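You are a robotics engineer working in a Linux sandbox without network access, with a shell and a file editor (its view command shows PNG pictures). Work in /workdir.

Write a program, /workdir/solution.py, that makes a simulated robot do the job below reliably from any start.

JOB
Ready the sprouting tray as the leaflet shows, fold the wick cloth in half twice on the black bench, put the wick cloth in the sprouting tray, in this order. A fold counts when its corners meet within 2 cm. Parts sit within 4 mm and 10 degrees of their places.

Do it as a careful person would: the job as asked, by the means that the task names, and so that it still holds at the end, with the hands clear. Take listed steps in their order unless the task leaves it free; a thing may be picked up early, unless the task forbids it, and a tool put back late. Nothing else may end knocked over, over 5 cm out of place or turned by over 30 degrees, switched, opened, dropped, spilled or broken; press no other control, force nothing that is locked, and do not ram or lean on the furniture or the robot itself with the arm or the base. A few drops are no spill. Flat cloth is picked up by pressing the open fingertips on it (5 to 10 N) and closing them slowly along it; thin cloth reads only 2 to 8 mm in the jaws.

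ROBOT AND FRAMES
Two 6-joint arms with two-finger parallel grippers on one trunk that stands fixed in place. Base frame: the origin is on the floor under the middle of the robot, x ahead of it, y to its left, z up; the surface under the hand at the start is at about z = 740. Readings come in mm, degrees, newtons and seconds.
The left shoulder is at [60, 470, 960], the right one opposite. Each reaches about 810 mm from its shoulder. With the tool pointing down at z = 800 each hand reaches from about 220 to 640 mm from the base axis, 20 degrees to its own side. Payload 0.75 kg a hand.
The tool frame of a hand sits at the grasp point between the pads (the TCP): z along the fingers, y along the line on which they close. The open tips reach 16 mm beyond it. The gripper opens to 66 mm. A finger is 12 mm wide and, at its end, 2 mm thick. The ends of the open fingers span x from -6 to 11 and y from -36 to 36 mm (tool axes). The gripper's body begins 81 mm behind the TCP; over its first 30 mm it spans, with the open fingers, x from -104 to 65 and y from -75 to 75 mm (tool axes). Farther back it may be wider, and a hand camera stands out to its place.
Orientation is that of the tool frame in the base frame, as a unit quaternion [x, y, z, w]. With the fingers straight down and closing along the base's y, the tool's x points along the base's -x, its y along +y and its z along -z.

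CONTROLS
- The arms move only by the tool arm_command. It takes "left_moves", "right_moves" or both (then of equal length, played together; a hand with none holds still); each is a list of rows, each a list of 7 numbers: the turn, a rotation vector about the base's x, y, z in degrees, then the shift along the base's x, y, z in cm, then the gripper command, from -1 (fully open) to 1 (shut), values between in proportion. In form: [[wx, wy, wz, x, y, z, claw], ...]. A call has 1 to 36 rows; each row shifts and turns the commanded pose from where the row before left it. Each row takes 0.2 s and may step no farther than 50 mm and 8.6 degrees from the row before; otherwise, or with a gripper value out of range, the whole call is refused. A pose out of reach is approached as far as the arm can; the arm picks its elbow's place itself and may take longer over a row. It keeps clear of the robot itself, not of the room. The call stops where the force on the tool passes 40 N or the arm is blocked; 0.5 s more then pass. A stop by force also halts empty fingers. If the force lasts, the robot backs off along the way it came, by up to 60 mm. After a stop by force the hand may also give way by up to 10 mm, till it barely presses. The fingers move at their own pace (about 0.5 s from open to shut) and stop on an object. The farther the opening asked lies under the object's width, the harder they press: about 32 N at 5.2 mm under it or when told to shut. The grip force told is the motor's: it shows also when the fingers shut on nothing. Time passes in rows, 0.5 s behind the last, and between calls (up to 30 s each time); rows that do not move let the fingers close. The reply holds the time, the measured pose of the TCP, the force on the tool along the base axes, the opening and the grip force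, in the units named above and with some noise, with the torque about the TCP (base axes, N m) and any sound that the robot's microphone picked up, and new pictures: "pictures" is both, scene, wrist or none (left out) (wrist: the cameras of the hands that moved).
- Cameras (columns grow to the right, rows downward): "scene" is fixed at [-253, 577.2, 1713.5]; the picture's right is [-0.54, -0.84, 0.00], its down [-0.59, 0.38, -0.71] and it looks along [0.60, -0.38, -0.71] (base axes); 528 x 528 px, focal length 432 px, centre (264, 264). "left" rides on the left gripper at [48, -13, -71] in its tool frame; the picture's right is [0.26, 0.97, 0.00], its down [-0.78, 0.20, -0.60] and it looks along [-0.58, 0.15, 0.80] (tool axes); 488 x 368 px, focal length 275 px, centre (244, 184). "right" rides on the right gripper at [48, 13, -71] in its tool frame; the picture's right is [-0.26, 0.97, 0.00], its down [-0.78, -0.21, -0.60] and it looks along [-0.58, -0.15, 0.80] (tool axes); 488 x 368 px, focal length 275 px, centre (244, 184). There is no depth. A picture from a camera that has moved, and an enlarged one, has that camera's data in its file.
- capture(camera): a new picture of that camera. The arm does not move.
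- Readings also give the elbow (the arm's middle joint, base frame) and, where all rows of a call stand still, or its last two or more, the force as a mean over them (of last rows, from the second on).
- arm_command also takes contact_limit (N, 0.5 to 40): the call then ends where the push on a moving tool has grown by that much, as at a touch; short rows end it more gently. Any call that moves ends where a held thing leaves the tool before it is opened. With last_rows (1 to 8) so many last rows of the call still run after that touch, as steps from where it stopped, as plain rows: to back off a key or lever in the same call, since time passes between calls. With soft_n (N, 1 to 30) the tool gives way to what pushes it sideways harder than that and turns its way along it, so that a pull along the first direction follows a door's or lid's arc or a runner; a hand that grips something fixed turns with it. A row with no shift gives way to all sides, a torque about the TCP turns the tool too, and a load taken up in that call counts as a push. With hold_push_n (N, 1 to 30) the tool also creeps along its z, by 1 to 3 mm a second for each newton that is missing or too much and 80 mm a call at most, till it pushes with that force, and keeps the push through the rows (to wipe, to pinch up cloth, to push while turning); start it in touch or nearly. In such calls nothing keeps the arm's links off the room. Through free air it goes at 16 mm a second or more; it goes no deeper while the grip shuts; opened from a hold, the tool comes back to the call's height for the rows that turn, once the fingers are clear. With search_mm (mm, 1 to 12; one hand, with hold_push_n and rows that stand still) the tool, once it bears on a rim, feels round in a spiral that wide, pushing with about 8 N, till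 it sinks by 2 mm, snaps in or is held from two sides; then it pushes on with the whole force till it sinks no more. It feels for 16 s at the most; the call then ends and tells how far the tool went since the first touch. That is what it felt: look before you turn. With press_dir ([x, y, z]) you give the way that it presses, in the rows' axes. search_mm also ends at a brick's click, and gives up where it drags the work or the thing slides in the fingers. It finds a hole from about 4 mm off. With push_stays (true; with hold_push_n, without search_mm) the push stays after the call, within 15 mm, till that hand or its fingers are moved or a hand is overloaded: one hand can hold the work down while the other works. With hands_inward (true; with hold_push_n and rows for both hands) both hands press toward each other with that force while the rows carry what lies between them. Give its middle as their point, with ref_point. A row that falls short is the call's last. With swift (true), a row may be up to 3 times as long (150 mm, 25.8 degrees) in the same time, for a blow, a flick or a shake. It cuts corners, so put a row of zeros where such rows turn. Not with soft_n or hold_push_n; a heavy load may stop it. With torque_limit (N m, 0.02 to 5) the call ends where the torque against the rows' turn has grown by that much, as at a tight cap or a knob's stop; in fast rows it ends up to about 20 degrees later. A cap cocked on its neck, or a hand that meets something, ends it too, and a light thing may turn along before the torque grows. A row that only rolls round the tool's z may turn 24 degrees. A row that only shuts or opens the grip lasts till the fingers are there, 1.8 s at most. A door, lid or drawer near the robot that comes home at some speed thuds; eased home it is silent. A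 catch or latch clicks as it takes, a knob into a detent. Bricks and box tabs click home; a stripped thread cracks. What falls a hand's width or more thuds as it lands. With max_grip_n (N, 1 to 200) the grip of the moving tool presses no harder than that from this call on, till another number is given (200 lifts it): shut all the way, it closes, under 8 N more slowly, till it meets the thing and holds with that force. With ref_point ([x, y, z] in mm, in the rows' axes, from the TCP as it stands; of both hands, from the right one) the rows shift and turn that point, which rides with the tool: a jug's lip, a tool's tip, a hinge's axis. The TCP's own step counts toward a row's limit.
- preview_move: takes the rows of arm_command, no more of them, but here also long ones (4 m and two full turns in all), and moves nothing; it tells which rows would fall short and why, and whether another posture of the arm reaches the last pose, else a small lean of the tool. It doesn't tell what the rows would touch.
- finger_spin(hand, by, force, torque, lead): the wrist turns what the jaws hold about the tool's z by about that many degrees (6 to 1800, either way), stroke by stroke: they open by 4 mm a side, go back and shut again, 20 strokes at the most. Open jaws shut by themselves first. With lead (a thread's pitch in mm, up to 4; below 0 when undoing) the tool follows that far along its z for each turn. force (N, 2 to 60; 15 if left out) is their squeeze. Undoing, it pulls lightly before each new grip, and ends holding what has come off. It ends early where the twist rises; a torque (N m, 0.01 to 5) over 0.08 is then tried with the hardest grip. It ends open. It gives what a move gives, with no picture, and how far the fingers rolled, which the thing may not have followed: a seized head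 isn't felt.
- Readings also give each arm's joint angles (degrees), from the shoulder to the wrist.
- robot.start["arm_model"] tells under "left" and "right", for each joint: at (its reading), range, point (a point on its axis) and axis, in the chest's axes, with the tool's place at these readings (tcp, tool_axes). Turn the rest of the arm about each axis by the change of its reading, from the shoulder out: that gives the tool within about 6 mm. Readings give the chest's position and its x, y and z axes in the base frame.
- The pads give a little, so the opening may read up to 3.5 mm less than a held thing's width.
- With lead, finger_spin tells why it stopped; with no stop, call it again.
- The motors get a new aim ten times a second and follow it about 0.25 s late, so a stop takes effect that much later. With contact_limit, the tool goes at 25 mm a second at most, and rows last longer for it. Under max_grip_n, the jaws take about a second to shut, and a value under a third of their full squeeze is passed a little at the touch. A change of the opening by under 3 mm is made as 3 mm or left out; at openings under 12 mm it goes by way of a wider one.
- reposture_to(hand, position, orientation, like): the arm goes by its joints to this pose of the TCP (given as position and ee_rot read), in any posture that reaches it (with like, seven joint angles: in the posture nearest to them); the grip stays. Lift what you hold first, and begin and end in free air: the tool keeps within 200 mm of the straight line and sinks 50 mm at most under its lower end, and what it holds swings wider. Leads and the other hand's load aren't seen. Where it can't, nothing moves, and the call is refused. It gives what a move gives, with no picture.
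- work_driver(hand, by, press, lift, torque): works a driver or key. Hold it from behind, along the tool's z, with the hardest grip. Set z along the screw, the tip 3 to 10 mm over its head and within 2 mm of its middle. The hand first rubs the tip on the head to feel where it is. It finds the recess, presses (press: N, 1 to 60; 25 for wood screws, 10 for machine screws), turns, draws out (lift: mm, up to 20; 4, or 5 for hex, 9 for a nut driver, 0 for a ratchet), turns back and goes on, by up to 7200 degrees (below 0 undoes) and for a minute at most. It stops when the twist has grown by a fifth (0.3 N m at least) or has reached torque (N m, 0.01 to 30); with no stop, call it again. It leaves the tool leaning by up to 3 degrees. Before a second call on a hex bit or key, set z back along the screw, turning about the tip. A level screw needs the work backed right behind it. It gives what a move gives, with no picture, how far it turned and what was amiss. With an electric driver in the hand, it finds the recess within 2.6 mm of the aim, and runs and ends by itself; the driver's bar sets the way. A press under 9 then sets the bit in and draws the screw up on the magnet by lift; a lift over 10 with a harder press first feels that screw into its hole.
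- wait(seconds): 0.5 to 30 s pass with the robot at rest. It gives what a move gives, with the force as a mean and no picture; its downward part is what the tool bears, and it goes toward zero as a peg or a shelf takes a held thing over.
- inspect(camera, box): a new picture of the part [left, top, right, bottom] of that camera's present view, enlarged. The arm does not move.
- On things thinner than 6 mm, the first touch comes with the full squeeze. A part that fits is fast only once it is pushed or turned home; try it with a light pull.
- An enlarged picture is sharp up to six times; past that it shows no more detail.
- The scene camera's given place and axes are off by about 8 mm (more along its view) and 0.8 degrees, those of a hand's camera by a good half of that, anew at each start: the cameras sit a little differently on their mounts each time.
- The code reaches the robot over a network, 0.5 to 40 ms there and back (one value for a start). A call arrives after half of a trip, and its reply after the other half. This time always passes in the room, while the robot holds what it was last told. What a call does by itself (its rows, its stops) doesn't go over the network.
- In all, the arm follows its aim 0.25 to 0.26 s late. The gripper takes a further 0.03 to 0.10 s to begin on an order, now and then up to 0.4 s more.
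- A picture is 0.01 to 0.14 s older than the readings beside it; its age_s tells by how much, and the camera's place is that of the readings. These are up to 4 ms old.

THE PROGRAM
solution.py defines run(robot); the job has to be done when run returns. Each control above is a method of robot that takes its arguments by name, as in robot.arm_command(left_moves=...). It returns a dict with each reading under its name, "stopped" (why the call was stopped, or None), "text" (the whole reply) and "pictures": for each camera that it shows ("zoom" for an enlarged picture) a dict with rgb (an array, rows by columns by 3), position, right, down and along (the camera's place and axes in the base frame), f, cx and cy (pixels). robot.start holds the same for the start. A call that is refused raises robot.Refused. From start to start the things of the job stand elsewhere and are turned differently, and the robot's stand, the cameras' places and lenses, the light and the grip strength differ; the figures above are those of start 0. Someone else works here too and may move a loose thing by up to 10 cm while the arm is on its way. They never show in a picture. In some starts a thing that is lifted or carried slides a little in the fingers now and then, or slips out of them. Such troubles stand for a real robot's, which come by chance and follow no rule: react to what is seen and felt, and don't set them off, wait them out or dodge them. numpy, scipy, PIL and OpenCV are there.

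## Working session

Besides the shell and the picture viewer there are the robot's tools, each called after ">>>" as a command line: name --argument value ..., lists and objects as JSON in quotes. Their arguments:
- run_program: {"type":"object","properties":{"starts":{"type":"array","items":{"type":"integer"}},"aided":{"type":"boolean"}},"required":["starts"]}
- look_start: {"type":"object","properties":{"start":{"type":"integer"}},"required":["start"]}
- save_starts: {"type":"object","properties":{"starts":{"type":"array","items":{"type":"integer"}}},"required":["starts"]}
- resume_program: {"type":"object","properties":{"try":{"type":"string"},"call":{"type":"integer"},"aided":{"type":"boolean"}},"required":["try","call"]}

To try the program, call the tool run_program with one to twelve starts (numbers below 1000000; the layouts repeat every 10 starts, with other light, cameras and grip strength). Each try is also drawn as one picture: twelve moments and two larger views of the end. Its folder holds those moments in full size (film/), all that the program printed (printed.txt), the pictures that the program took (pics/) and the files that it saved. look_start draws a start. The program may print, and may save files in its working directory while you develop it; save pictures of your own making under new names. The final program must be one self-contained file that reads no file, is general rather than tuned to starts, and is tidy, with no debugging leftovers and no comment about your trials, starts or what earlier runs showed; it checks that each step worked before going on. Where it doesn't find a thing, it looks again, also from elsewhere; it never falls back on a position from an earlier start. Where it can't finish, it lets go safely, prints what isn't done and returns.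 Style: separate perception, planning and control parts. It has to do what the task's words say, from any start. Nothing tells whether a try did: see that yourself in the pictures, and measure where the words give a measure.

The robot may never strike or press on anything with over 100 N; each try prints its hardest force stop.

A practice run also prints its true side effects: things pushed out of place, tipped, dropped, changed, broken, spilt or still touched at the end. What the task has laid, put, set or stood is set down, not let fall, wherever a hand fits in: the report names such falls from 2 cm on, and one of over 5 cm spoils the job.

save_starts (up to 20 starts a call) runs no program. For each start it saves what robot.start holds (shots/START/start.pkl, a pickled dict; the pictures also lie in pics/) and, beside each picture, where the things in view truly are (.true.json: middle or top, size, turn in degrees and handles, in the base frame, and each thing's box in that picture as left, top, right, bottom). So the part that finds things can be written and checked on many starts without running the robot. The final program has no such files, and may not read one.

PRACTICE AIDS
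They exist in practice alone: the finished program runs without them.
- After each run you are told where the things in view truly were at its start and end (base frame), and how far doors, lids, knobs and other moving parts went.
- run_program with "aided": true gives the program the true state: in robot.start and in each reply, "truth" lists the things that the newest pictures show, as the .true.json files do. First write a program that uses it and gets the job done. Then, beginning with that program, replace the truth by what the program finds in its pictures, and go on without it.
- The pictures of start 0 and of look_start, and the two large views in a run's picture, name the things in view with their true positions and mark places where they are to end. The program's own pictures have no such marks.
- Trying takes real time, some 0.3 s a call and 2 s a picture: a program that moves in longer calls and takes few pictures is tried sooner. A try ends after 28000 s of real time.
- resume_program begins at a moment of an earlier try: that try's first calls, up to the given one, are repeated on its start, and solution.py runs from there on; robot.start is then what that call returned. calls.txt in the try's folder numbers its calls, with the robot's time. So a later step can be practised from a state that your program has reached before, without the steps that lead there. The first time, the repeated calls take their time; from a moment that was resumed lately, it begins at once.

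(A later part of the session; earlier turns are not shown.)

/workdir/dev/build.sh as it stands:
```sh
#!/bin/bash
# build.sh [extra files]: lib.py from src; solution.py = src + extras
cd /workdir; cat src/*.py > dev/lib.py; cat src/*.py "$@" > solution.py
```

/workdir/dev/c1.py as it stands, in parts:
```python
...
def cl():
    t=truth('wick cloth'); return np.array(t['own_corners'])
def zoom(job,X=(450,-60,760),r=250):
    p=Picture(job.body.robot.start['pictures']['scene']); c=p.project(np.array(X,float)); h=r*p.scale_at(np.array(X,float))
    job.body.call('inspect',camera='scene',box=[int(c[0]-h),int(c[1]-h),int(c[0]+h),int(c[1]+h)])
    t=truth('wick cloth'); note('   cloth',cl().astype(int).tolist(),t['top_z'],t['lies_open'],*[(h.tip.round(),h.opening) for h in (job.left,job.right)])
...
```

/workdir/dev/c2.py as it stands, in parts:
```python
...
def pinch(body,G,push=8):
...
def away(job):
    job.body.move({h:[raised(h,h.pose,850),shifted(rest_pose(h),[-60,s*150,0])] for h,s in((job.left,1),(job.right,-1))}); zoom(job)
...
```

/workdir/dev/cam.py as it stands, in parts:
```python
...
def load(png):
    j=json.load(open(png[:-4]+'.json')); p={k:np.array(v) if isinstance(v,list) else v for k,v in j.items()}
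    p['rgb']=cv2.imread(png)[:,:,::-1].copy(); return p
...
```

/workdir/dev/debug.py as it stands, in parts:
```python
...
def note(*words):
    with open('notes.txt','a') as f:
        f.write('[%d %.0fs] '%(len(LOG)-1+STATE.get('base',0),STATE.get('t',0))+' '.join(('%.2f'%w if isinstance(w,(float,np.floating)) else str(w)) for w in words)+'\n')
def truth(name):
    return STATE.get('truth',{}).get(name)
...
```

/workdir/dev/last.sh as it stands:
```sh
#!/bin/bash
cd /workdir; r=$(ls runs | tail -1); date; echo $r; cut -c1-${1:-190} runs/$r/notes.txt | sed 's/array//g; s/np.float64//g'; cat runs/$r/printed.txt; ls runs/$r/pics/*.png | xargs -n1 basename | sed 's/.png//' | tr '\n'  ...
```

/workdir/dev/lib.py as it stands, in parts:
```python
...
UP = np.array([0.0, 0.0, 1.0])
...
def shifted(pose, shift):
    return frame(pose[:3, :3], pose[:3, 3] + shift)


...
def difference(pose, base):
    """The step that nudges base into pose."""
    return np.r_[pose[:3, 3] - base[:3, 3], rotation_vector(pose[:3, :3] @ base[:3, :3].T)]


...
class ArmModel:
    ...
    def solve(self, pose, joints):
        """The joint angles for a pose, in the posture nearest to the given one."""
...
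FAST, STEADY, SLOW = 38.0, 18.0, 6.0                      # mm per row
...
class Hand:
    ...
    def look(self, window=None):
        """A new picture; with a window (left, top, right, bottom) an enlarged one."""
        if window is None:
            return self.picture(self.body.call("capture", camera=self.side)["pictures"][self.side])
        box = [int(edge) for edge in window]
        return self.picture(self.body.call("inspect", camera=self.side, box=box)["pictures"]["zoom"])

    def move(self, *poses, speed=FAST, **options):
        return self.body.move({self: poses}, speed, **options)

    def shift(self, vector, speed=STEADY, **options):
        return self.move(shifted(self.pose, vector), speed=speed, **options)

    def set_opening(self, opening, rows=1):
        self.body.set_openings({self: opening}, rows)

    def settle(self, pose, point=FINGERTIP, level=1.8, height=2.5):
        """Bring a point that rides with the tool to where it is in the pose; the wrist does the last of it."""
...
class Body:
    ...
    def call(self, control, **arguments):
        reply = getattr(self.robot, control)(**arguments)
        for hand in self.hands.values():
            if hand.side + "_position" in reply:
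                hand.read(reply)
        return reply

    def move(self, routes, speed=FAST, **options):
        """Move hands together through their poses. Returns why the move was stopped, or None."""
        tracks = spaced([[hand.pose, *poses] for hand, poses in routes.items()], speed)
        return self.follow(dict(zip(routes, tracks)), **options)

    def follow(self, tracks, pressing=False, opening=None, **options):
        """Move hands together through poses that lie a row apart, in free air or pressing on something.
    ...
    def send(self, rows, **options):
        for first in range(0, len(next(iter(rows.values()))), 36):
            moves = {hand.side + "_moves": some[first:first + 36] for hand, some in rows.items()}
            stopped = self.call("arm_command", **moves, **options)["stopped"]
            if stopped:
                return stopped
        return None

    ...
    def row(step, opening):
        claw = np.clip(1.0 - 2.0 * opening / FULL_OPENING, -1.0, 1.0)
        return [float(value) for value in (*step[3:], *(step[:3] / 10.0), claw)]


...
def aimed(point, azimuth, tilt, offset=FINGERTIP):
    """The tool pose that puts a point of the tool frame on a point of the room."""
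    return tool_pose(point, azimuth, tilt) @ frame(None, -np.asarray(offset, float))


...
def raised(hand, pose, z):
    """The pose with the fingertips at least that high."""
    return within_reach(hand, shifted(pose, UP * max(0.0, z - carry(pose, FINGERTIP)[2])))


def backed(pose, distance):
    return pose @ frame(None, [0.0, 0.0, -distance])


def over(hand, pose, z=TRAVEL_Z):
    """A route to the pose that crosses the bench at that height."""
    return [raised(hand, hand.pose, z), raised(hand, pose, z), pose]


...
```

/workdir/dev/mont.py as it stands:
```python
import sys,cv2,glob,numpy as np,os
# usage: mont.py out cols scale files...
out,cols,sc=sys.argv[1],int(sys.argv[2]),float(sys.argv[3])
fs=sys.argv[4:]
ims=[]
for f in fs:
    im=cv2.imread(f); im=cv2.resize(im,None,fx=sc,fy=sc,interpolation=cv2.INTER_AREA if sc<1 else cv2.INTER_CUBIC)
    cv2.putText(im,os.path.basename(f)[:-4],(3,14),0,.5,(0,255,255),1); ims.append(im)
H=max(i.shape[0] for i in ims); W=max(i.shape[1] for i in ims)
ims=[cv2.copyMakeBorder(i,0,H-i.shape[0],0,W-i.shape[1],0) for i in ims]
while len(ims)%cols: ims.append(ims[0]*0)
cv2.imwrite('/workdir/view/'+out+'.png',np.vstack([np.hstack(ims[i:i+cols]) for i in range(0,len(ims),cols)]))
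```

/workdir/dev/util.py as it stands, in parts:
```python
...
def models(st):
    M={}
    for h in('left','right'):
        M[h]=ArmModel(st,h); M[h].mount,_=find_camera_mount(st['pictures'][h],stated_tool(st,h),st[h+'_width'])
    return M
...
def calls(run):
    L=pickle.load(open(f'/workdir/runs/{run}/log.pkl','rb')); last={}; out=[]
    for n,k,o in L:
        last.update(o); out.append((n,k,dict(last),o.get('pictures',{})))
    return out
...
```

View /workdir/view/a.png

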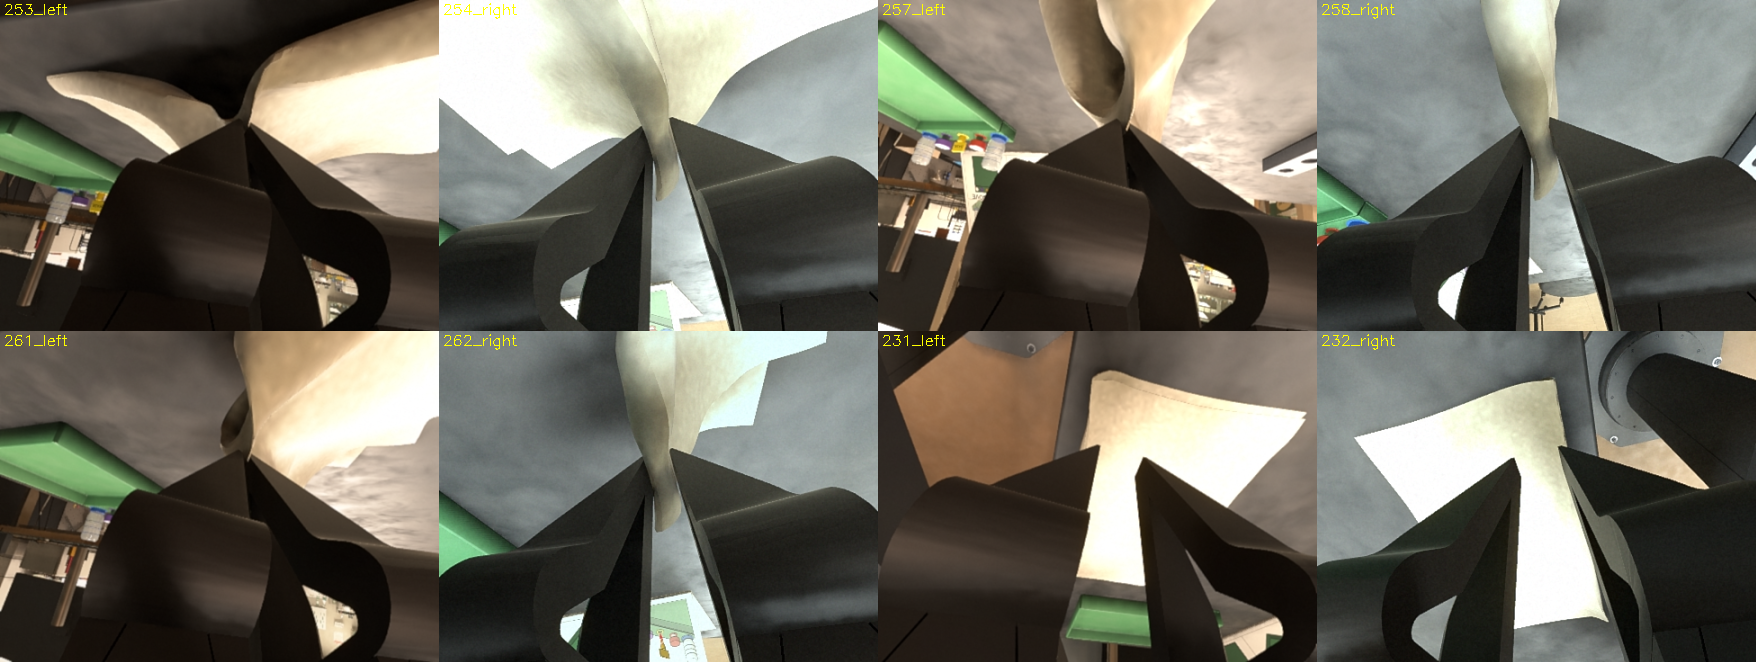

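View /workdir/runs/021_start3/film.png

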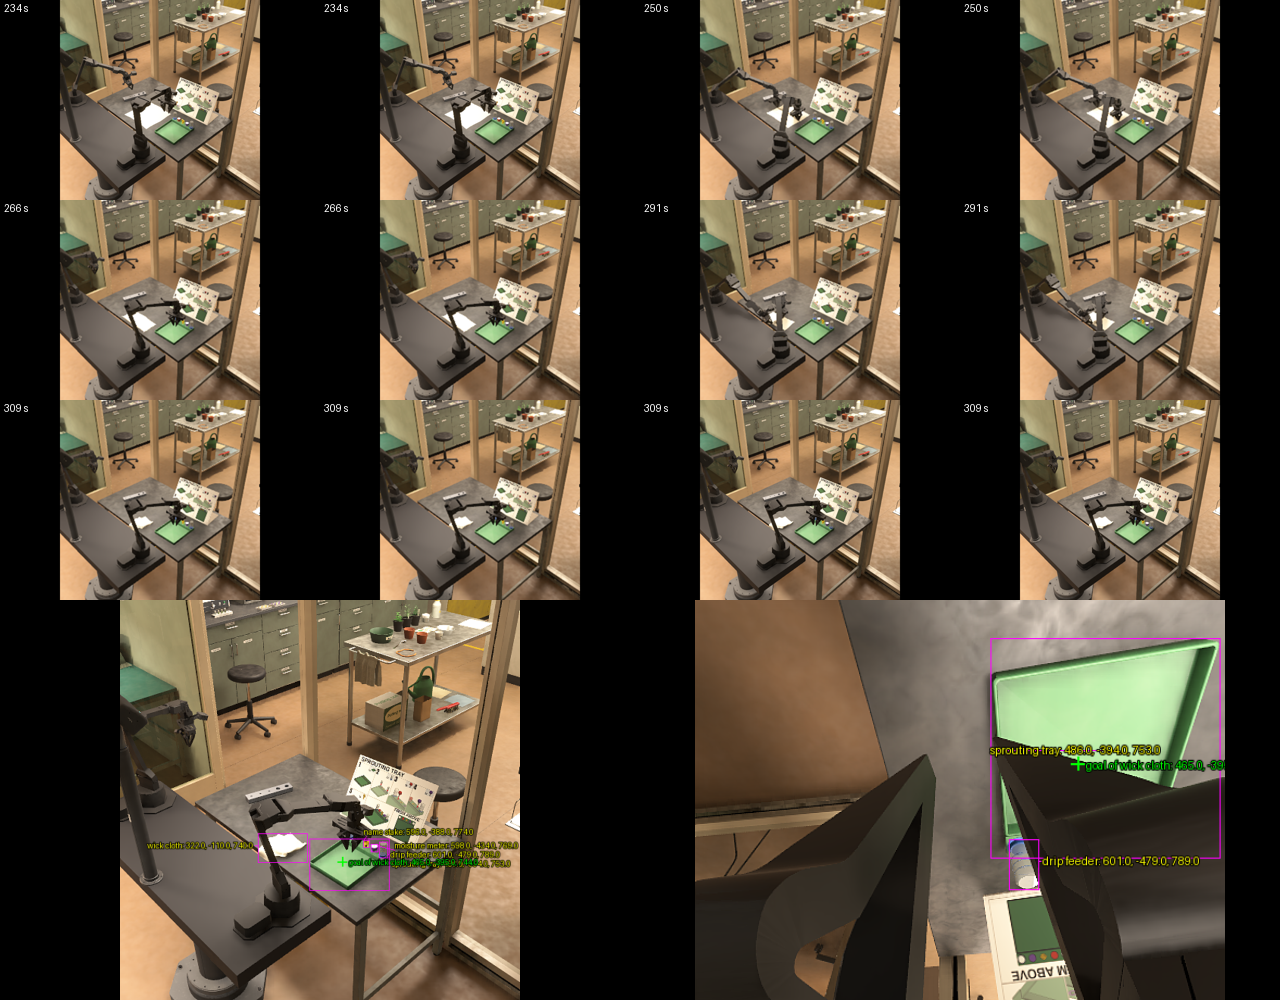

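```bash
cd /workdir/dev && python3 -c "
from util import *
C=calls('021_start3')
for i in range(38,58):
    n,k,o,ps=C[i]
    if n=='arm_command': print(i+169,o['time_s'],o['left_width'],o['left_gripper_force'],o['right_width'],o['right_gripper_force'],o['left_ft_force'],o['right_ft_force'],[round(r[6],2) for r in k['right_moves']][:12])
print(C[42][2]['text']); print(C[50][2]['text'])
"; python3 mont.py a 2 1.8 ../runs/021_start3/pics/{249_zoom,258_right}.png
```

```text
207 275.9 59.6 0.0 60.0 0.0 [-2.0, 3.6, 1.2] [6.4, 7.7, -4.3] [-0.82]
208 276.6 59.6 0.0 60.0 0.1 [-2.0, 4.9, 0.6] [1.5, 1.9, -2.5] [-0.82]
209 277.8 59.6 0.0 60.0 0.1 [1.2, -1.4, 3.3] [-6.3, -7.3, 3.2] [-0.82, -0.82, -0.82]
210 278.8 59.6 0.0 60.0 0.0 [1.4, 0.4, 12.6] [-0.9, -2.4, 7.7] [-0.82, -0.82]
211 291.5 4.4 3.5 9.2 32.5 [3.4, 0.6, 13.5] [-3.7, -6.6, 8.6] [-0.68, -0.54, -0.4, -0.26, -0.12, 0.02, 0.16, 0.3, 0.44, 0.58, 1.0]
215 293.0 1.6 33.1 9.2 32.3 [2.8, -9.2, -4.2] [0.8, -0.7, -3.8] [1.0, 1.0, 1.0, 1.0]
219 295.6 1.6 33.6 9.2 31.4 [3.3, -8.3, -3.1] [-8.2, -11.8, -2.0] [1.0, 1.0, 1.0, 1.0, 1.0, 1.0, 1.0, 1.0, 1.0]
223 298.2 1.6 32.6 9.2 32.3 [-2.0, 9.8, 1.0] [6.8, 8.6, -3.3] [1.0, 1.0, 1.0, 1.0, 1.0, 1.0, 1.0, 1.0, 1.0]
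time_s: 291.5
left_position: [293.1, -54.6, 758.7]
left_ee_rot: [0.2, 0.937, -0.057, 0.282]
left_ft_force: [3.4, 0.6, 13.5]
left_mean force: [1.47, 0.03, 13.33]
left_wrist_torque: [0.16, 0.02, 0.0]
left_width: 4.4
left_gripper_force: 3.5
left_joint angles: [74.6, 48.7, 0.0, 80.2, -44.7, 37.6, 83.5]
left_elbow: [130.2, 215.0, 1112.9]
right_position: [410.7, -67.0, 758.5]
right_ee_rot: [-0.033, 0.997, -0.012, 0.063]
right_ft_force: [-3.7, -6.6, 8.6]
right_mean force: [-2.12, -3.41, 8.69]
right_wrist_torque: [0.1, 0.06, 0.05]
right_width: 9.2
right_gripper_force: 32.5
right_joint angles: [51.4, 48.8, 0.0, 72.6, -7.8, 55.2, 51.8]
right_elbow: [224.7, -263.0, 1113.0]
left joints allow a turn about the tool's z of: [10.0, -70.0]
right joints allow a turn about the tool's z of: [120.0, -220.0]
chest position: [-0.2, 0.0, 959.9]
chest axes: [[1.0, 0.0, 0.0002], [0.0, 1.0, -0.0001], [-0.0002, 0.0001, 1.0]]
time_s: 295.6
left_position: [293.4, 11.7, 909.4]
left_ee_rot: [0.212, 0.93, -0.063, 0.292]
left_ft_force: [3.3, -8.3, -3.1]
left_wrist_torque: [-0.11, 0.0, -0.04]
left_width: 1.6
left_gripper_force: 33.6
left_joint angles: [72.4, 21.8, 0.0, 96.6, -37.9, 43.1, 70.7]
left_elbow: [110.0, 311.0, 1215.9]
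right_position: [414.6, 6.0, 901.6]
right_ee_rot: [-0.034, 0.997, -0.014, 0.074]
right_ft_force: [-8.2, -11.8, -2.0]
right_wrist_torque: [0.0, -0.08, 0.03]
right_width: 9.2
right_gripper_force: 31.4
right_joint angles: [55.9, 55.4, 0.0, 31.3, -7.8, 89.7, 51.8]
right_elbow: [217.0, -236.8, 1082.0]
right hand out of reach, approached as far as the arm can: row 9 (row 9: the arm would meet the other arm; short by 4.0 mm and 0.0 degrees)
left joints allow a turn about the tool's z of: [240.0, -100.0]
right joints allow a turn about the tool's z of: [120.0, -10.0]
chest position: [-0.0, 0.0, 959.9]
chest axes: [[1.0, 0.0, 0.0], [0.0, 1.0, 0.0], [0.0, 0.0, 1.0]]
```

View /workdir/view/a.png

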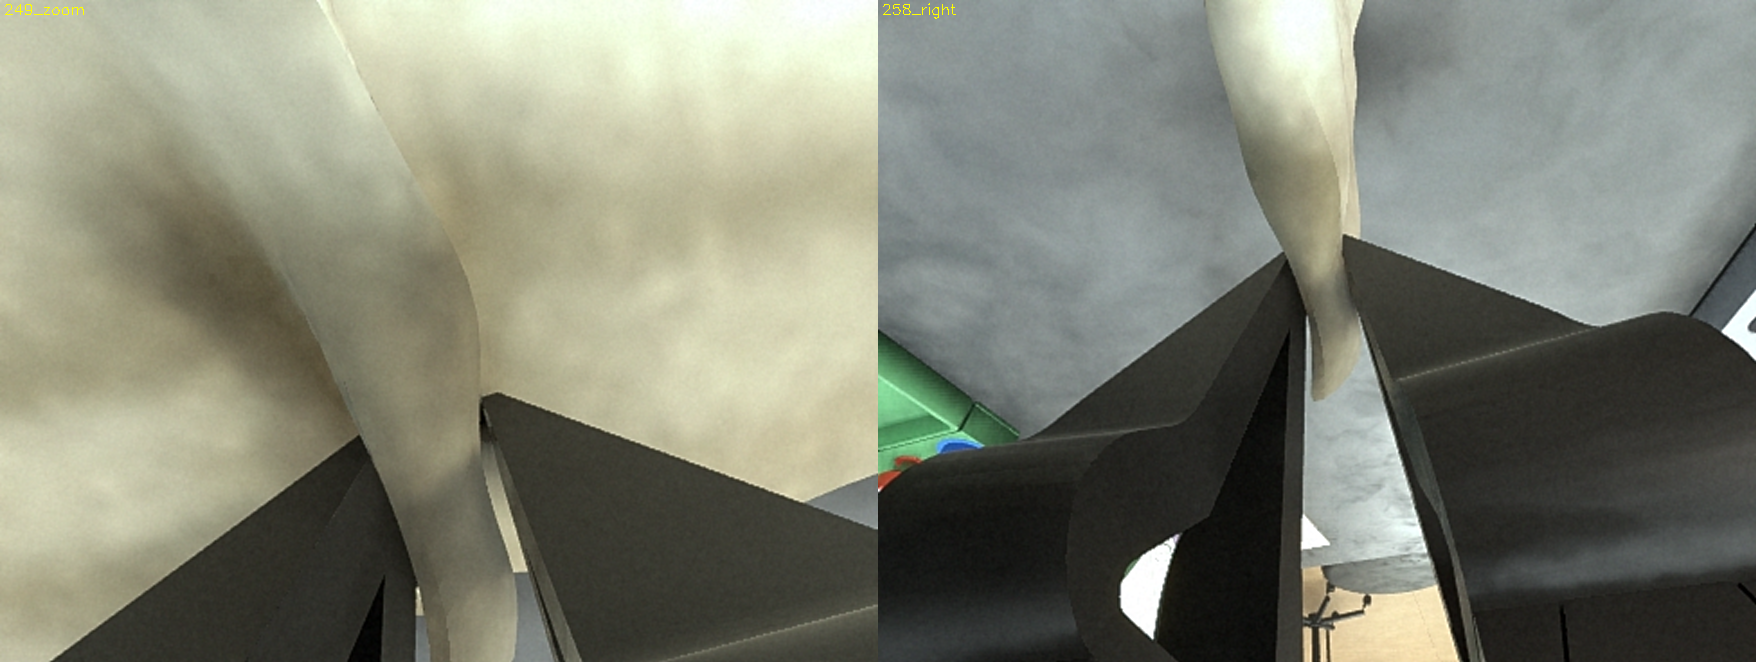

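```bash
cd /workdir && cat > dev/c3.py <<'EOF'

def tcl(job):
    job.body.call('capture',camera='scene'); c=cl(); note('   cloth',c.astype(int).tolist(),truth('wick cloth')['top_z']); return c
def two(job):
    b=job.body; R=job.right; c=tcl(job)
    xe=min(c[0][0]+c[1][0],c[2][0]+c[3][0])/2; ym=c[:,1].mean()
    R.aperture=W2; G=aimed([xe+DX,ym,744.5],AZ,TILT)
    R.move(raised(R,R.pose,900),aimed([400,-200,900],AZ/2,0),shifted(G,UP*60)); R.look()
    R.move(shifted(G,UP*12),speed=SLOW); R.settle(shifted(G,UP*10),level=1.5,height=4); R.move(G,speed=SLOW)
    note('down',difference(R.pose,G),R.force); R.load=-PUSH
    b.follow({R:[R.pose]*2},pressing=True); note('pressed',difference(R.pose,G),R.force); R.look((100,0,388,217))
    for w in STOPS:
        b.send({R:[b.row(np.zeros(6),x) for x in (np.linspace(R.aperture,w,int((R.aperture-w)/5)+2)[1:] if w else [0])]}); R.aperture=w
        R.look((100,0,388,217)); note('closing',w,R.opening,difference(R.pose,G),R.force)
    b.call('wait',seconds=1.0); note('closed',R.opening); tcl(job); R.load=0
    R.shift(UP*40,SLOW); R.look((100,0,388,217)); note('lifted',R.opening,R.tip); tcl(job)
EOF
cat > dev/cfg.py <<'EOF'
RESUME=('021_start3','fold1')
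PLAN=['two']; W2=60; DX=-10; AZ=179; TILT=0; PUSH=8; STOPS=[48,36,24,14,0]
EOF
dev/build.sh dev/debug.py dev/c1.py dev/c2.py dev/c3.py dev/cfg.py; cd dev; python3 -c "
from util import *
st=pickle.load(open('../shots/3/start.pkl','rb')); M=models(st); m=M['right']; print(m.limits, m.home, m.upper_length,m.fore_length,m.hand_length)
q=m.home
for az in (0,60,120,179,-60,-120,-179):
    if az==-60: q=m.home
    q=m.solve(aimed([420,-60,744],az,0),q); print(az,q)
"
```

```text
[[-175.  175.]
 [-104.   70.]
 [   2.  178.]
 [-175.  175.]
 [-105.  126.]
 [-175.  175.]] [26.64  5.8  85.31  0.   90.06 26.54] 305.89588097913327 300.00444996699633 199.7414829223014
0 [48.47 53.79 61.84  0.04 64.39 48.41]
60 [ 48.78  54.01  61.41  -0.01  64.63 -11.26]
120 [ 49.02  53.56  62.32  -0.05  64.13 -71.  ]
179 [  48.96   52.91   63.63   -0.04   63.43 -130.06]
-60 [ 48.4   53.14  63.17   0.05  63.67 108.34]
-120 [ 48.64  52.69  64.07   0.01  63.19 168.6 ]
-179 [ 48.95  52.89  63.67  -0.04  63.41 227.93]
```

>>> resume_program --try "021_start3" --call 200 --aided true

```text
start 3: the program ran to its end; ended at 290 s after 23 calls; force stops 0; side effects: wick cloth is still touched; picture: runs/022_start3/film.png
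truly, at the start (base frame, mm): sprouting tray middle [488.0, -394.0, 753.0], turned -87.0 degrees; drip feeder middle [664.0, 218.0, 789.0], turned -105.0 degrees; dial thermometer middle [479.0, 269.0, 769.0], turned -105.0 degrees; name stake middle [571.0, 244.0, 774.0], turned -105.0 degrees; moisture meter middle [525.0, 256.0, 769.0], turned -105.0 degrees; drip feeder middle [618.0, 231.0, 789.0], turned -105.0 degrees; wick cloth middle [486.0, -56.0, 740.0], its own corners [[325.0, 97.0, 741.0], [333.0, -206.0, 741.0], [637.0, -203.0, 741.0], [629.0, 99.0, 741.0]], 100% lying open; black bench top [615.0, -95.0, 740.0], turned -90.0 degrees; sprouting tray top [466.0, -395.0, 744.0], turned -87.0 degrees
truly, at the end (base frame, mm): sprouting tray middle [486.0, -394.0, 753.0], turned -87.0 degrees; drip feeder middle [591.0, -296.0, 789.0], turned -86.0 degrees; dial thermometer middle [593.0, -342.0, 769.0], turned -86.0 degrees; name stake middle [596.0, -388.0, 774.0], turned -87.0 degrees; moisture meter middle [598.0, -434.0, 769.0], turned -88.0 degrees; drip feeder middle [601.0, -479.0, 789.0], turned -87.0 degrees; wick cloth middle [368.0, -64.0, 748.0], its own corners [[440.0, 75.0, 741.0], [444.0, -184.0, 741.0], [463.0, -173.0, 741.0], [456.0, 49.0, 741.0]], 50% lying open; black bench top [615.0, -95.0, 740.0], turned -90.0 degrees; sprouting tray top [465.0, -395.0, 744.0], turned -87.0 degrees; socket block middle [570.0, 246.0, 753.0], turned -105.0 degrees
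```

```bash
cd /workdir && dev/last.sh; r=$(ls runs | tail -1); python3 dev/mont.py a 4 0.9 $(ls runs/$r/pics/*{right,zoom}.png | sort)
```

```text
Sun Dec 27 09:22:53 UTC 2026
022_start3
[200 0s] == two
[201 0s]    cloth [[424, 88, 741], [426, -215, 741], [436, -219, 741], [427, 84, 741]] 755.00
[206 277s] down [ 0.7  1.3  2.2  0.3 -0.1  0.4] [-5.7 -7.1  2.7]
[207 278s] pressed [-0.4  0.5 -2.8  0.1  0.1  0.5] [5.1 4.6 9. ]
[210 279s] closing 48 46.40 [-0.3  0.4 -2.9  0.1  0.1  0.5] [-0.8 -1.4  8. ]
[212 281s] closing 36 34.40 [-0.4  0.2 -2.8  0.   0.1  0.5] [-1.  -0.7  8.1]
[214 283s] closing 24 22.40 [-0.4  0.3 -2.9  0.1  0.1  0.5] [-0.7 -1.3  6.8]
[216 285s] closing 14 13.60 [-0.1 -0.5 -2.7 -0.1  0.   0.2] [3.9 3.4 8.8]
[218 286s] closing 0 9.60 [-0.2 -0.8 -2.2 -0.1  0.2  0.1] [-4.2 -5.   8. ]
[219 288s] closed 9.60
[220 288s]    cloth [[441, 66, 741], [442, -186, 741], [452, -188, 741], [454, 40, 741]] 768.00
[222 290s] lifted 8.00 [414.8 -66.5 778.7]
[223 290s]    cloth [[440, 75, 741], [444, -184, 741], [463, -173, 741], [456, 49, 741]] 796.00
[223 290s] == done two 
236_zoom 237_scene 239_right 244_zoom 246_zoom 249_zoom 251_zoom 253_zoom 255_zoom 257_scene 259_zoom 260_scene 
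```

View /workdir/view/a.png

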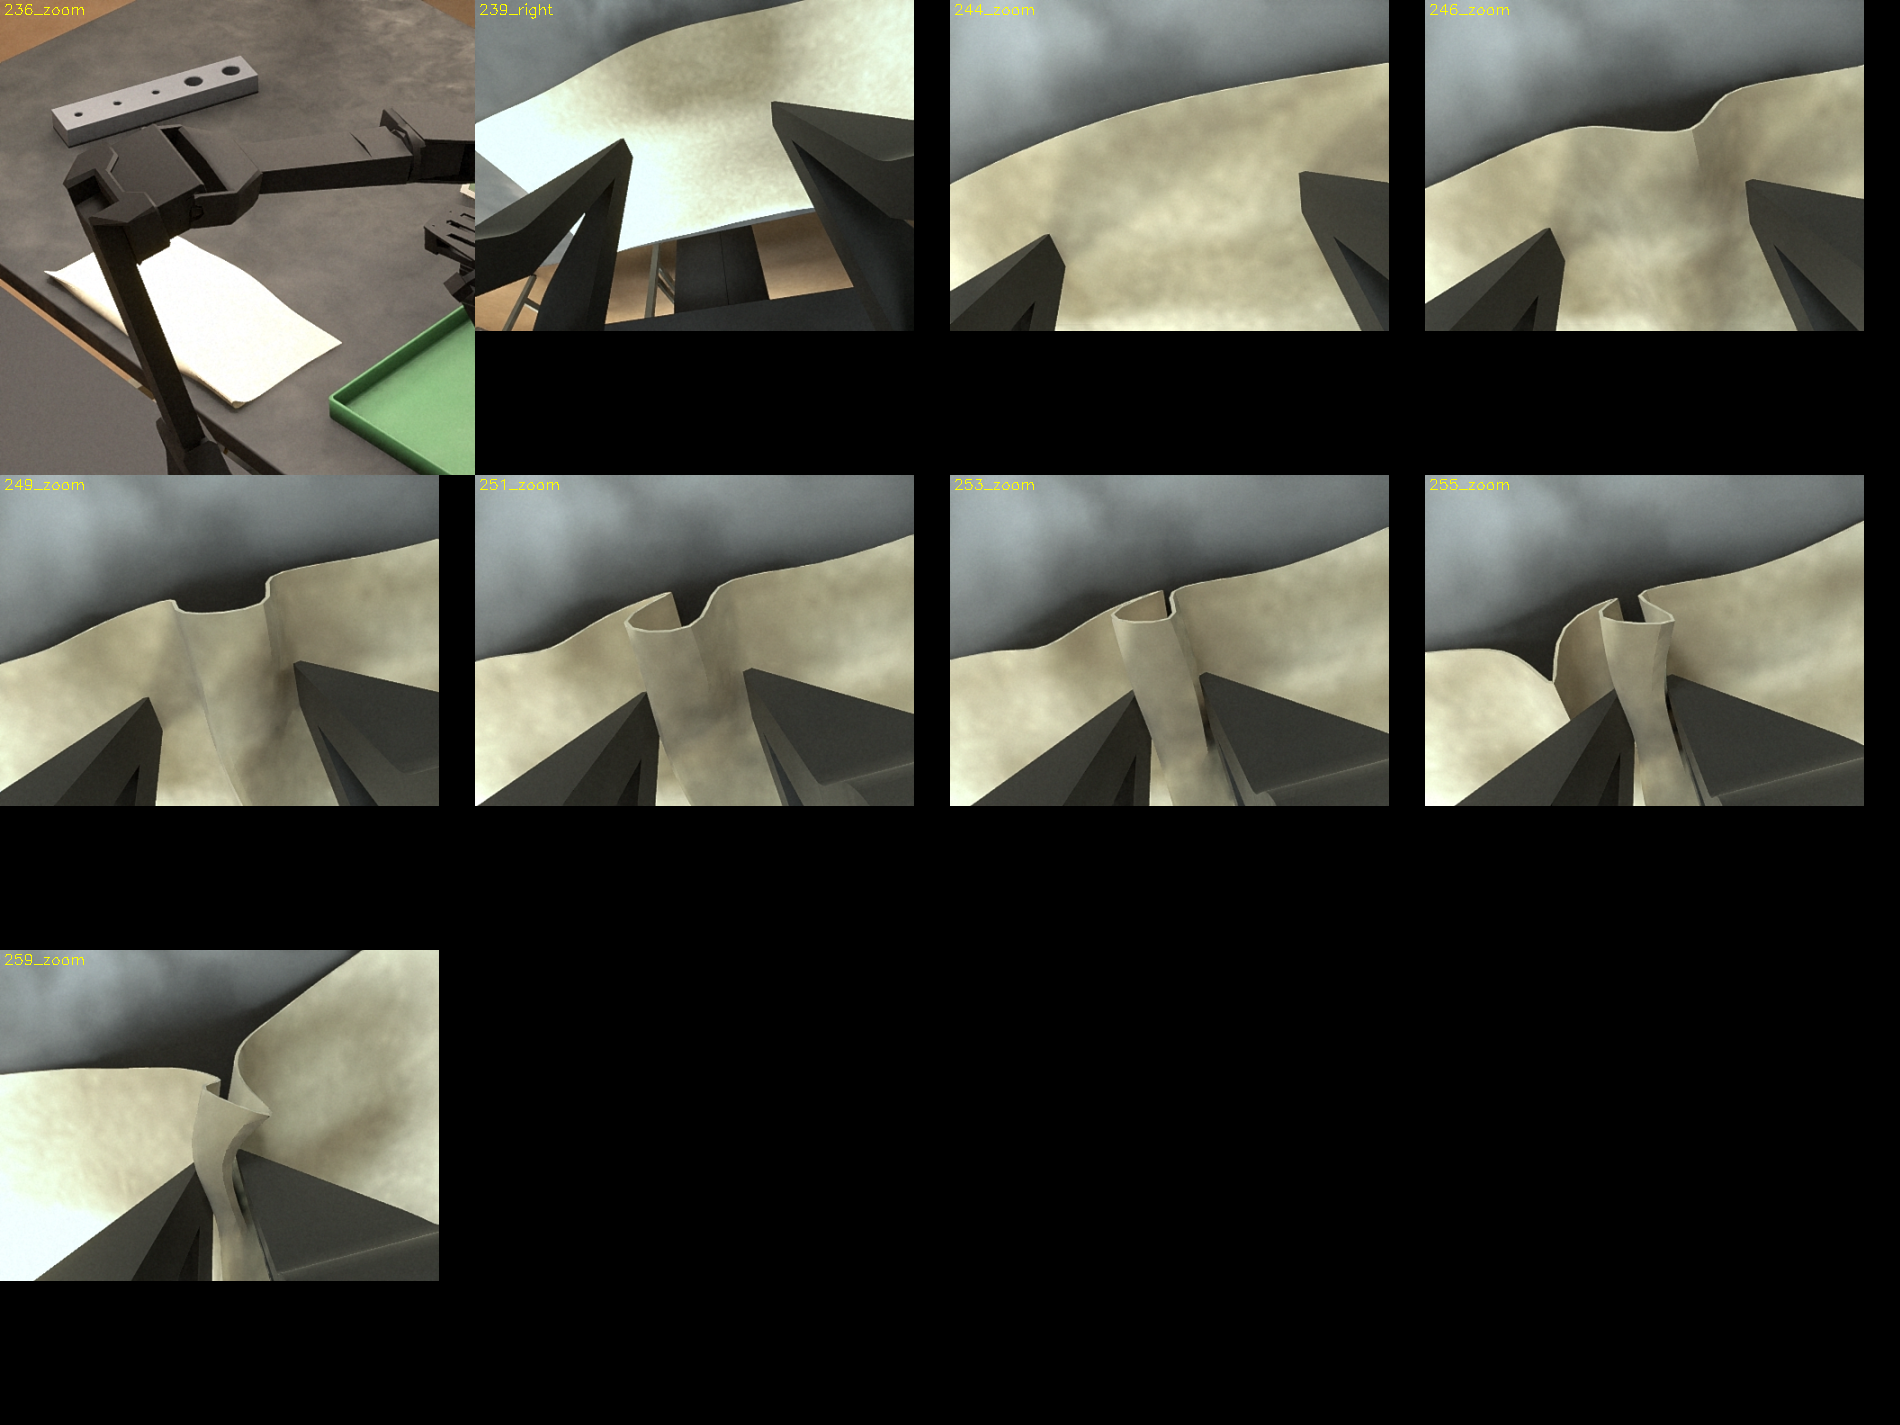

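```bash
cd /workdir && cat >> dev/c3.py <<'EOF'
def one(job):
    b=job.body; R=job.right; c=tcl(job)
    xe=min(c[0][0]+c[1][0],c[2][0]+c[3][0])/2; ym=c[:,1].mean()
    R.aperture=W2; G=aimed([xe+DX,ym,744.5],AZ,TILT)
    R.move(raised(R,R.pose,900),shifted(G,UP*60)); R.look()
    pinch(b,{R:G},PUSH); b.call('wait',seconds=1.0); note('closed',R.opening); zoom(job,(370,-60,760),200)
    A=R.tip
    def at(y,z): return aimed([A[0],y,742+z],AZ,TILT)
    for ts in ([(ym,50)],[(ym+40,150)],[(ym+5,127),(ym-50,75)],[(ym-110,22),(ym-135,12)]):
        R.move(*[at(*t) for t in ts],speed=STEADY); zoom(job,(370,-80,780),200); R.look()
    R.set_opening(24); R.move(backed(R.pose,70),speed=SLOW*2); R.look(); R.shift(UP*80); R.look(); away(job)
EOF
cat > dev/cfg.py <<'EOF'
RESUME=('021_start3','fold1')
PLAN=['one']; W2=60; DX=-65; AZ=0; TILT=0; PUSH=8
EOF
dev/build.sh dev/debug.py dev/c1.py dev/c2.py dev/c3.py dev/cfg.py
cat > dev/pm.sh <<'EOF'
#!/bin/bash
# montage of the newest run's pictures: pm.sh cols scale [skip]
cd /workdir; r=$(ls runs | tail -1); python3 dev/mont.py a $1 $2 $(ls runs/$r/pics/*.png | grep -v _scene | tail -n +${3:-2})
EOF
chmod +x dev/pm.sh
```

```text
(no output)
```

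>>> resume_program --try "021_start3" --call 200 --aided true

```text
start 3: the program ran to its end; ended at 297 s after 30 calls; force stops 0; side effects: none; picture: runs/023_start3/film.png
truly, at the start (base frame, mm): sprouting tray middle [488.0, -394.0, 753.0], turned -87.0 degrees; drip feeder middle [664.0, 218.0, 789.0], turned -105.0 degrees; dial thermometer middle [479.0, 269.0, 769.0], turned -105.0 degrees; name stake middle [571.0, 244.0, 774.0], turned -105.0 degrees; moisture meter middle [525.0, 256.0, 769.0], turned -105.0 degrees; drip feeder middle [618.0, 231.0, 789.0], turned -105.0 degrees; wick cloth middle [486.0, -56.0, 740.0], its own corners [[325.0, 97.0, 741.0], [333.0, -206.0, 741.0], [637.0, -203.0, 741.0], [629.0, 99.0, 741.0]], 100% lying open; black bench top [615.0, -95.0, 740.0], turned -90.0 degrees; sprouting tray top [466.0, -395.0, 744.0], turned -87.0 degrees
truly, at the end (base frame, mm): sprouting tray middle [486.0, -394.0, 753.0], turned -87.0 degrees; name stake middle [596.0, -388.0, 774.0], turned -87.0 degrees; moisture meter middle [598.0, -434.0, 769.0], turned -88.0 degrees; drip feeder middle [601.0, -479.0, 789.0], turned -87.0 degrees; wick cloth middle [355.0, -124.0, 748.0], its own corners [[340.0, 21.0, 741.0], [368.0, -161.0, 741.0], [438.0, -81.0, 741.0], [412.0, -69.0, 746.0]], 30% lying open; black bench top [615.0, -95.0, 740.0], turned -90.0 degrees; sprouting tray top [465.0, -395.0, 744.0], turned -87.0 degrees
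```

```bash
cd /workdir && dev/last.sh; dev/pm.sh 5 0.7
```

```text
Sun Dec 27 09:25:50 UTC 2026
023_start3
[200 0s] == one
[201 0s]    cloth [[424, 88, 741], [426, -215, 741], [436, -219, 741], [427, 84, 741]] 755.00
[206 274s] down [ 1.7  0.   0.8  0.4 -0.4 -0.5] [-5.3 -6.   2.4]
[207 275s] pressed [ 0.6 -0.7 -2.8  0.3  0.1 -0.2] [-0.9  1.2  9.2]
[209 279s] closed right [ 0.7 -1.6 -3.   0.1  0.2 -0.2] 8.40 [-3.6 -3.   8.1]
[210 280s] closed 8.40
[211 280s]    cloth [[425, 66, 741], [427, -196, 741], [437, -195, 741], [429, 57, 741]] 780.00 0.45 (([330., 544., 990.]), 17.6) (([361., -67., 742.]), 8.4)
[213 282s]    cloth [[413, 64, 741], [428, -198, 741], [457, -163, 741], [423, 40, 741]] 811.00 0.41 (([330., 544., 990.]), 17.6) (([363., -66., 789.]), 8.4)
[216 284s]    cloth [[376, 61, 741], [373, -132, 741], [433, 12, 772], [407, 7, 762]] 914.00 0.19 (([330., 544., 990.]), 17.6) (([360., -22., 892.]), 8.4)
[219 287s]    cloth [[356, 58, 741], [367, -137, 741], [439, -56, 741], [412, -31, 747]] 841.00 0.24 (([330., 544., 990.]), 17.6) (([ 359., -117.,  820.]), 8.4)
[222 289s]    cloth [[339, 20, 741], [368, -161, 741], [438, -81, 741], [411, -70, 745]] 782.00 0.29 (([330., 544., 990.]), 17.6) (([ 360., -200.,  758.]), 8.4)
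[230 297s]    cloth [[340, 21, 741], [368, -161, 741], [438, -81, 741], [412, -69, 746]] 783.00 0.30 (([328., 552., 984.]), 17.6) (([ 327., -546.,  987.]), 24.4)
[230 297s] == done one 
237_zoom 238_scene 240_right 246_zoom 249_zoom 251_zoom 252_right 254_zoom 255_right 257_zoom 258_right 260_zoom 261_right 264_right 266_right 269_zoom 
```

View /workdir/view/a.png

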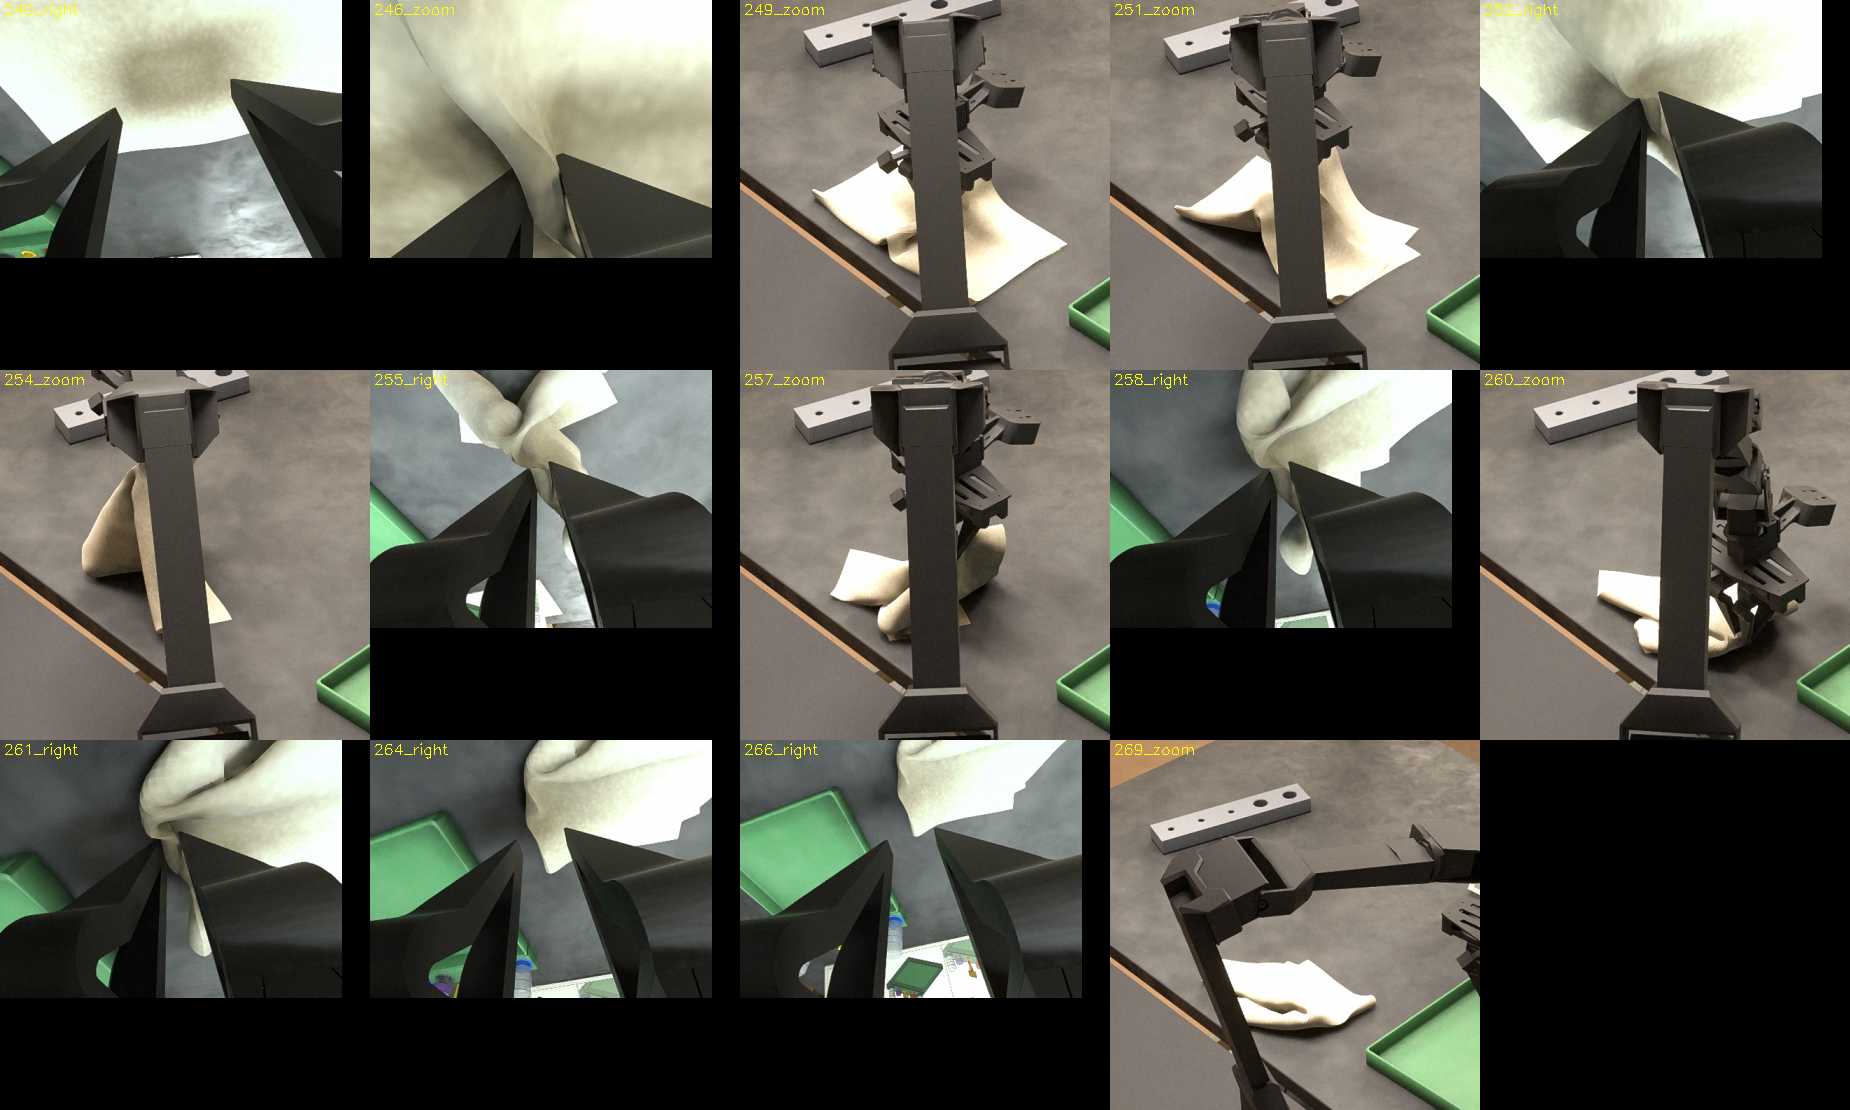

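```bash
cd /workdir && cat >> dev/c3.py <<'EOF'
def ends(job):
    b=job.body; L,R=job.left,job.right; c=tcl(job); Z=(100,0,388,217)
    G={L:aimed([c[0][0]-DXS[0],min(c[0][1],c[3][1])-IN,744.5],-90,0),R:aimed([c[1][0]-DXS[1],max(c[1][1],c[2][1])+IN,744.5],90,0)}
    w={L:WS[0],R:WS[1]}; push={L:PS[0],R:PS[1]}
    for h in G: h.aperture=w[h]
    b.move({h:over(h,shifted(G[h],UP*30),880) for h in G})
    b.move({h:[shifted(G[h],UP*12)] for h in G},speed=SLOW)
    for h in G: h.settle(shifted(G[h],UP*10),level=1.5,height=4)
    b.move({h:[G[h]] for h in G},speed=SLOW)
    for h in G: h.load=-push[h]
    b.follow({h:[h.pose]*2 for h in G},pressing=True)
    for h in G: note('pressed',difference(h.pose,G[h]),h.force); h.look(Z)
    for k in (.6,.25,0):
        ws={h:np.linspace(h.aperture,14+k*(w[h]-14),4)[1:] for h in G}
        b.send({h:[b.row(np.zeros(6),x) for x in list(ws[h])+[0]*(k==0)] for h in G})
        for h in G: h.aperture=ws[h][-1]*(k>0); h.look(Z); note('closing',h.side,h.opening,difference(h.pose,G[h]),h.force)
    b.call('wait',seconds=1.0); note('closed',L.opening,R.opening); tcl(job)
    for h in G: h.load=0
    b.move({h:[shifted(h.pose,[0,s*-10,45])] for h,s in ((L,1),(R,-1))},speed=SLOW)
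    for h in G: h.look(Z); note('lifted',h.opening,h.tip)
    tcl(job)
EOF
cat > dev/cfg.py <<'EOF'
RESUME=('021_start3','fold1')
PLAN=['ends']; WS=(44,60); PS=(8,3.5); DXS=(55,55); IN=14
EOF
dev/build.sh dev/debug.py dev/c1.py dev/c2.py dev/c3.py dev/cfg.py
```

```text
(no output)
```

>>> resume_program --try "021_start3" --call 200 --aided true

```text
start 3: the program ran to its end; ended at 296 s after 24 calls; force stops 0; side effects: wick cloth is still touched; picture: runs/024_start3/film.png
truly, at the start (base frame, mm): sprouting tray middle [488.0, -394.0, 753.0], turned -87.0 degrees; drip feeder middle [664.0, 218.0, 789.0], turned -105.0 degrees; dial thermometer middle [479.0, 269.0, 769.0], turned -105.0 degrees; name stake middle [571.0, 244.0, 774.0], turned -105.0 degrees; moisture meter middle [525.0, 256.0, 769.0], turned -105.0 degrees; drip feeder middle [618.0, 231.0, 789.0], turned -105.0 degrees; wick cloth middle [486.0, -56.0, 740.0], its own corners [[325.0, 97.0, 741.0], [333.0, -206.0, 741.0], [637.0, -203.0, 741.0], [629.0, 99.0, 741.0]], 100% lying open; black bench top [615.0, -95.0, 740.0], turned -90.0 degrees; sprouting tray top [466.0, -395.0, 744.0], turned -87.0 degrees
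truly, at the end (base frame, mm): sprouting tray middle [486.0, -394.0, 753.0], turned -87.0 degrees; drip feeder middle [591.0, -296.0, 789.0], turned -86.0 degrees; dial thermometer middle [593.0, -342.0, 769.0], turned -86.0 degrees; name stake middle [596.0, -388.0, 774.0], turned -87.0 degrees; moisture meter middle [598.0, -434.0, 769.0], turned -88.0 degrees; drip feeder middle [601.0, -479.0, 789.0], turned -87.0 degrees; wick cloth middle [355.0, -72.0, 758.0], its own corners [[377.0, 83.0, 746.0], [425.0, -209.0, 741.0], [381.0, -219.0, 748.0], [391.0, 75.0, 753.0]], 37% lying open; black bench top [615.0, -95.0, 740.0], turned -90.0 degrees; sprouting tray top [465.0, -395.0, 744.0], turned -87.0 degrees; socket block middle [570.0, 246.0, 753.0], turned -105.0 degrees
```

```bash
cd /workdir && dev/last.sh; dev/pm.sh 4 0.9
```

```text
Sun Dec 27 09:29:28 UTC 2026
024_start3
[200 0s] == ends
[201 0s]    cloth [[424, 88, 741], [426, -215, 741], [436, -219, 741], [427, 84, 741]] 755.00
[207 276s] pressed [-1.7  2.5 -2.5  0.1  0.2  0.1] [ 3.6 -4.3 11.9]
[208 276s] pressed [-3.   1.6 -2.7  0.1  0.2 -0.2] [1.5 0.9 8.1]
[211 278s] closing left 30.40 [-2.8  3.5 -2.5  0.6  0.2  0.1] [ 0.8 -1.8  9.7]
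[212 278s] closing right 41.20 [-3.6  1.4 -2.7 -0.   0.3 -0.3] [0.9 0.  7. ]
[214 285s] closing left 20.40 [-3.   3.5 -2.5  0.6  0.2  0.1] [ 0.1 -0.7 10.8]
[215 285s] closing right 25.60 [-4.7  1.6 -2.5 -0.3  0.4 -0.1] [-1.9 -2.7  7.1]
[217 292s] closing left 3.60 [-2.6  3.3 -2.5  0.5  0.1  0.1] [ 1.1 -0.1  9.3]
[218 292s] closing right 8.40 [-5.   2.3 -2.7 -0.2  0.5 -0.1] [-1.8 -1.3  7.6]
[219 293s] closed 3.60 8.40
[220 293s]    cloth [[403, 88, 741], [403, -213, 741], [406, -217, 742], [404, 84, 741]] 763.00
[222 296s] lifted 2.00 [368.3  62.3 784.4]
[223 296s] lifted 8.00 [ 369.7 -189.2  787.3]
[224 296s]    cloth [[377, 83, 746], [425, -209, 741], [381, -219, 748], [391, 75, 753]] 800.00
[224 296s] == done ends 
237_zoom 238_scene 245_zoom 246_zoom 248_zoom 249_zoom 252_zoom 253_zoom 255_zoom 256_zoom 258_scene 260_zoom 261_zoom 262_scene 
```

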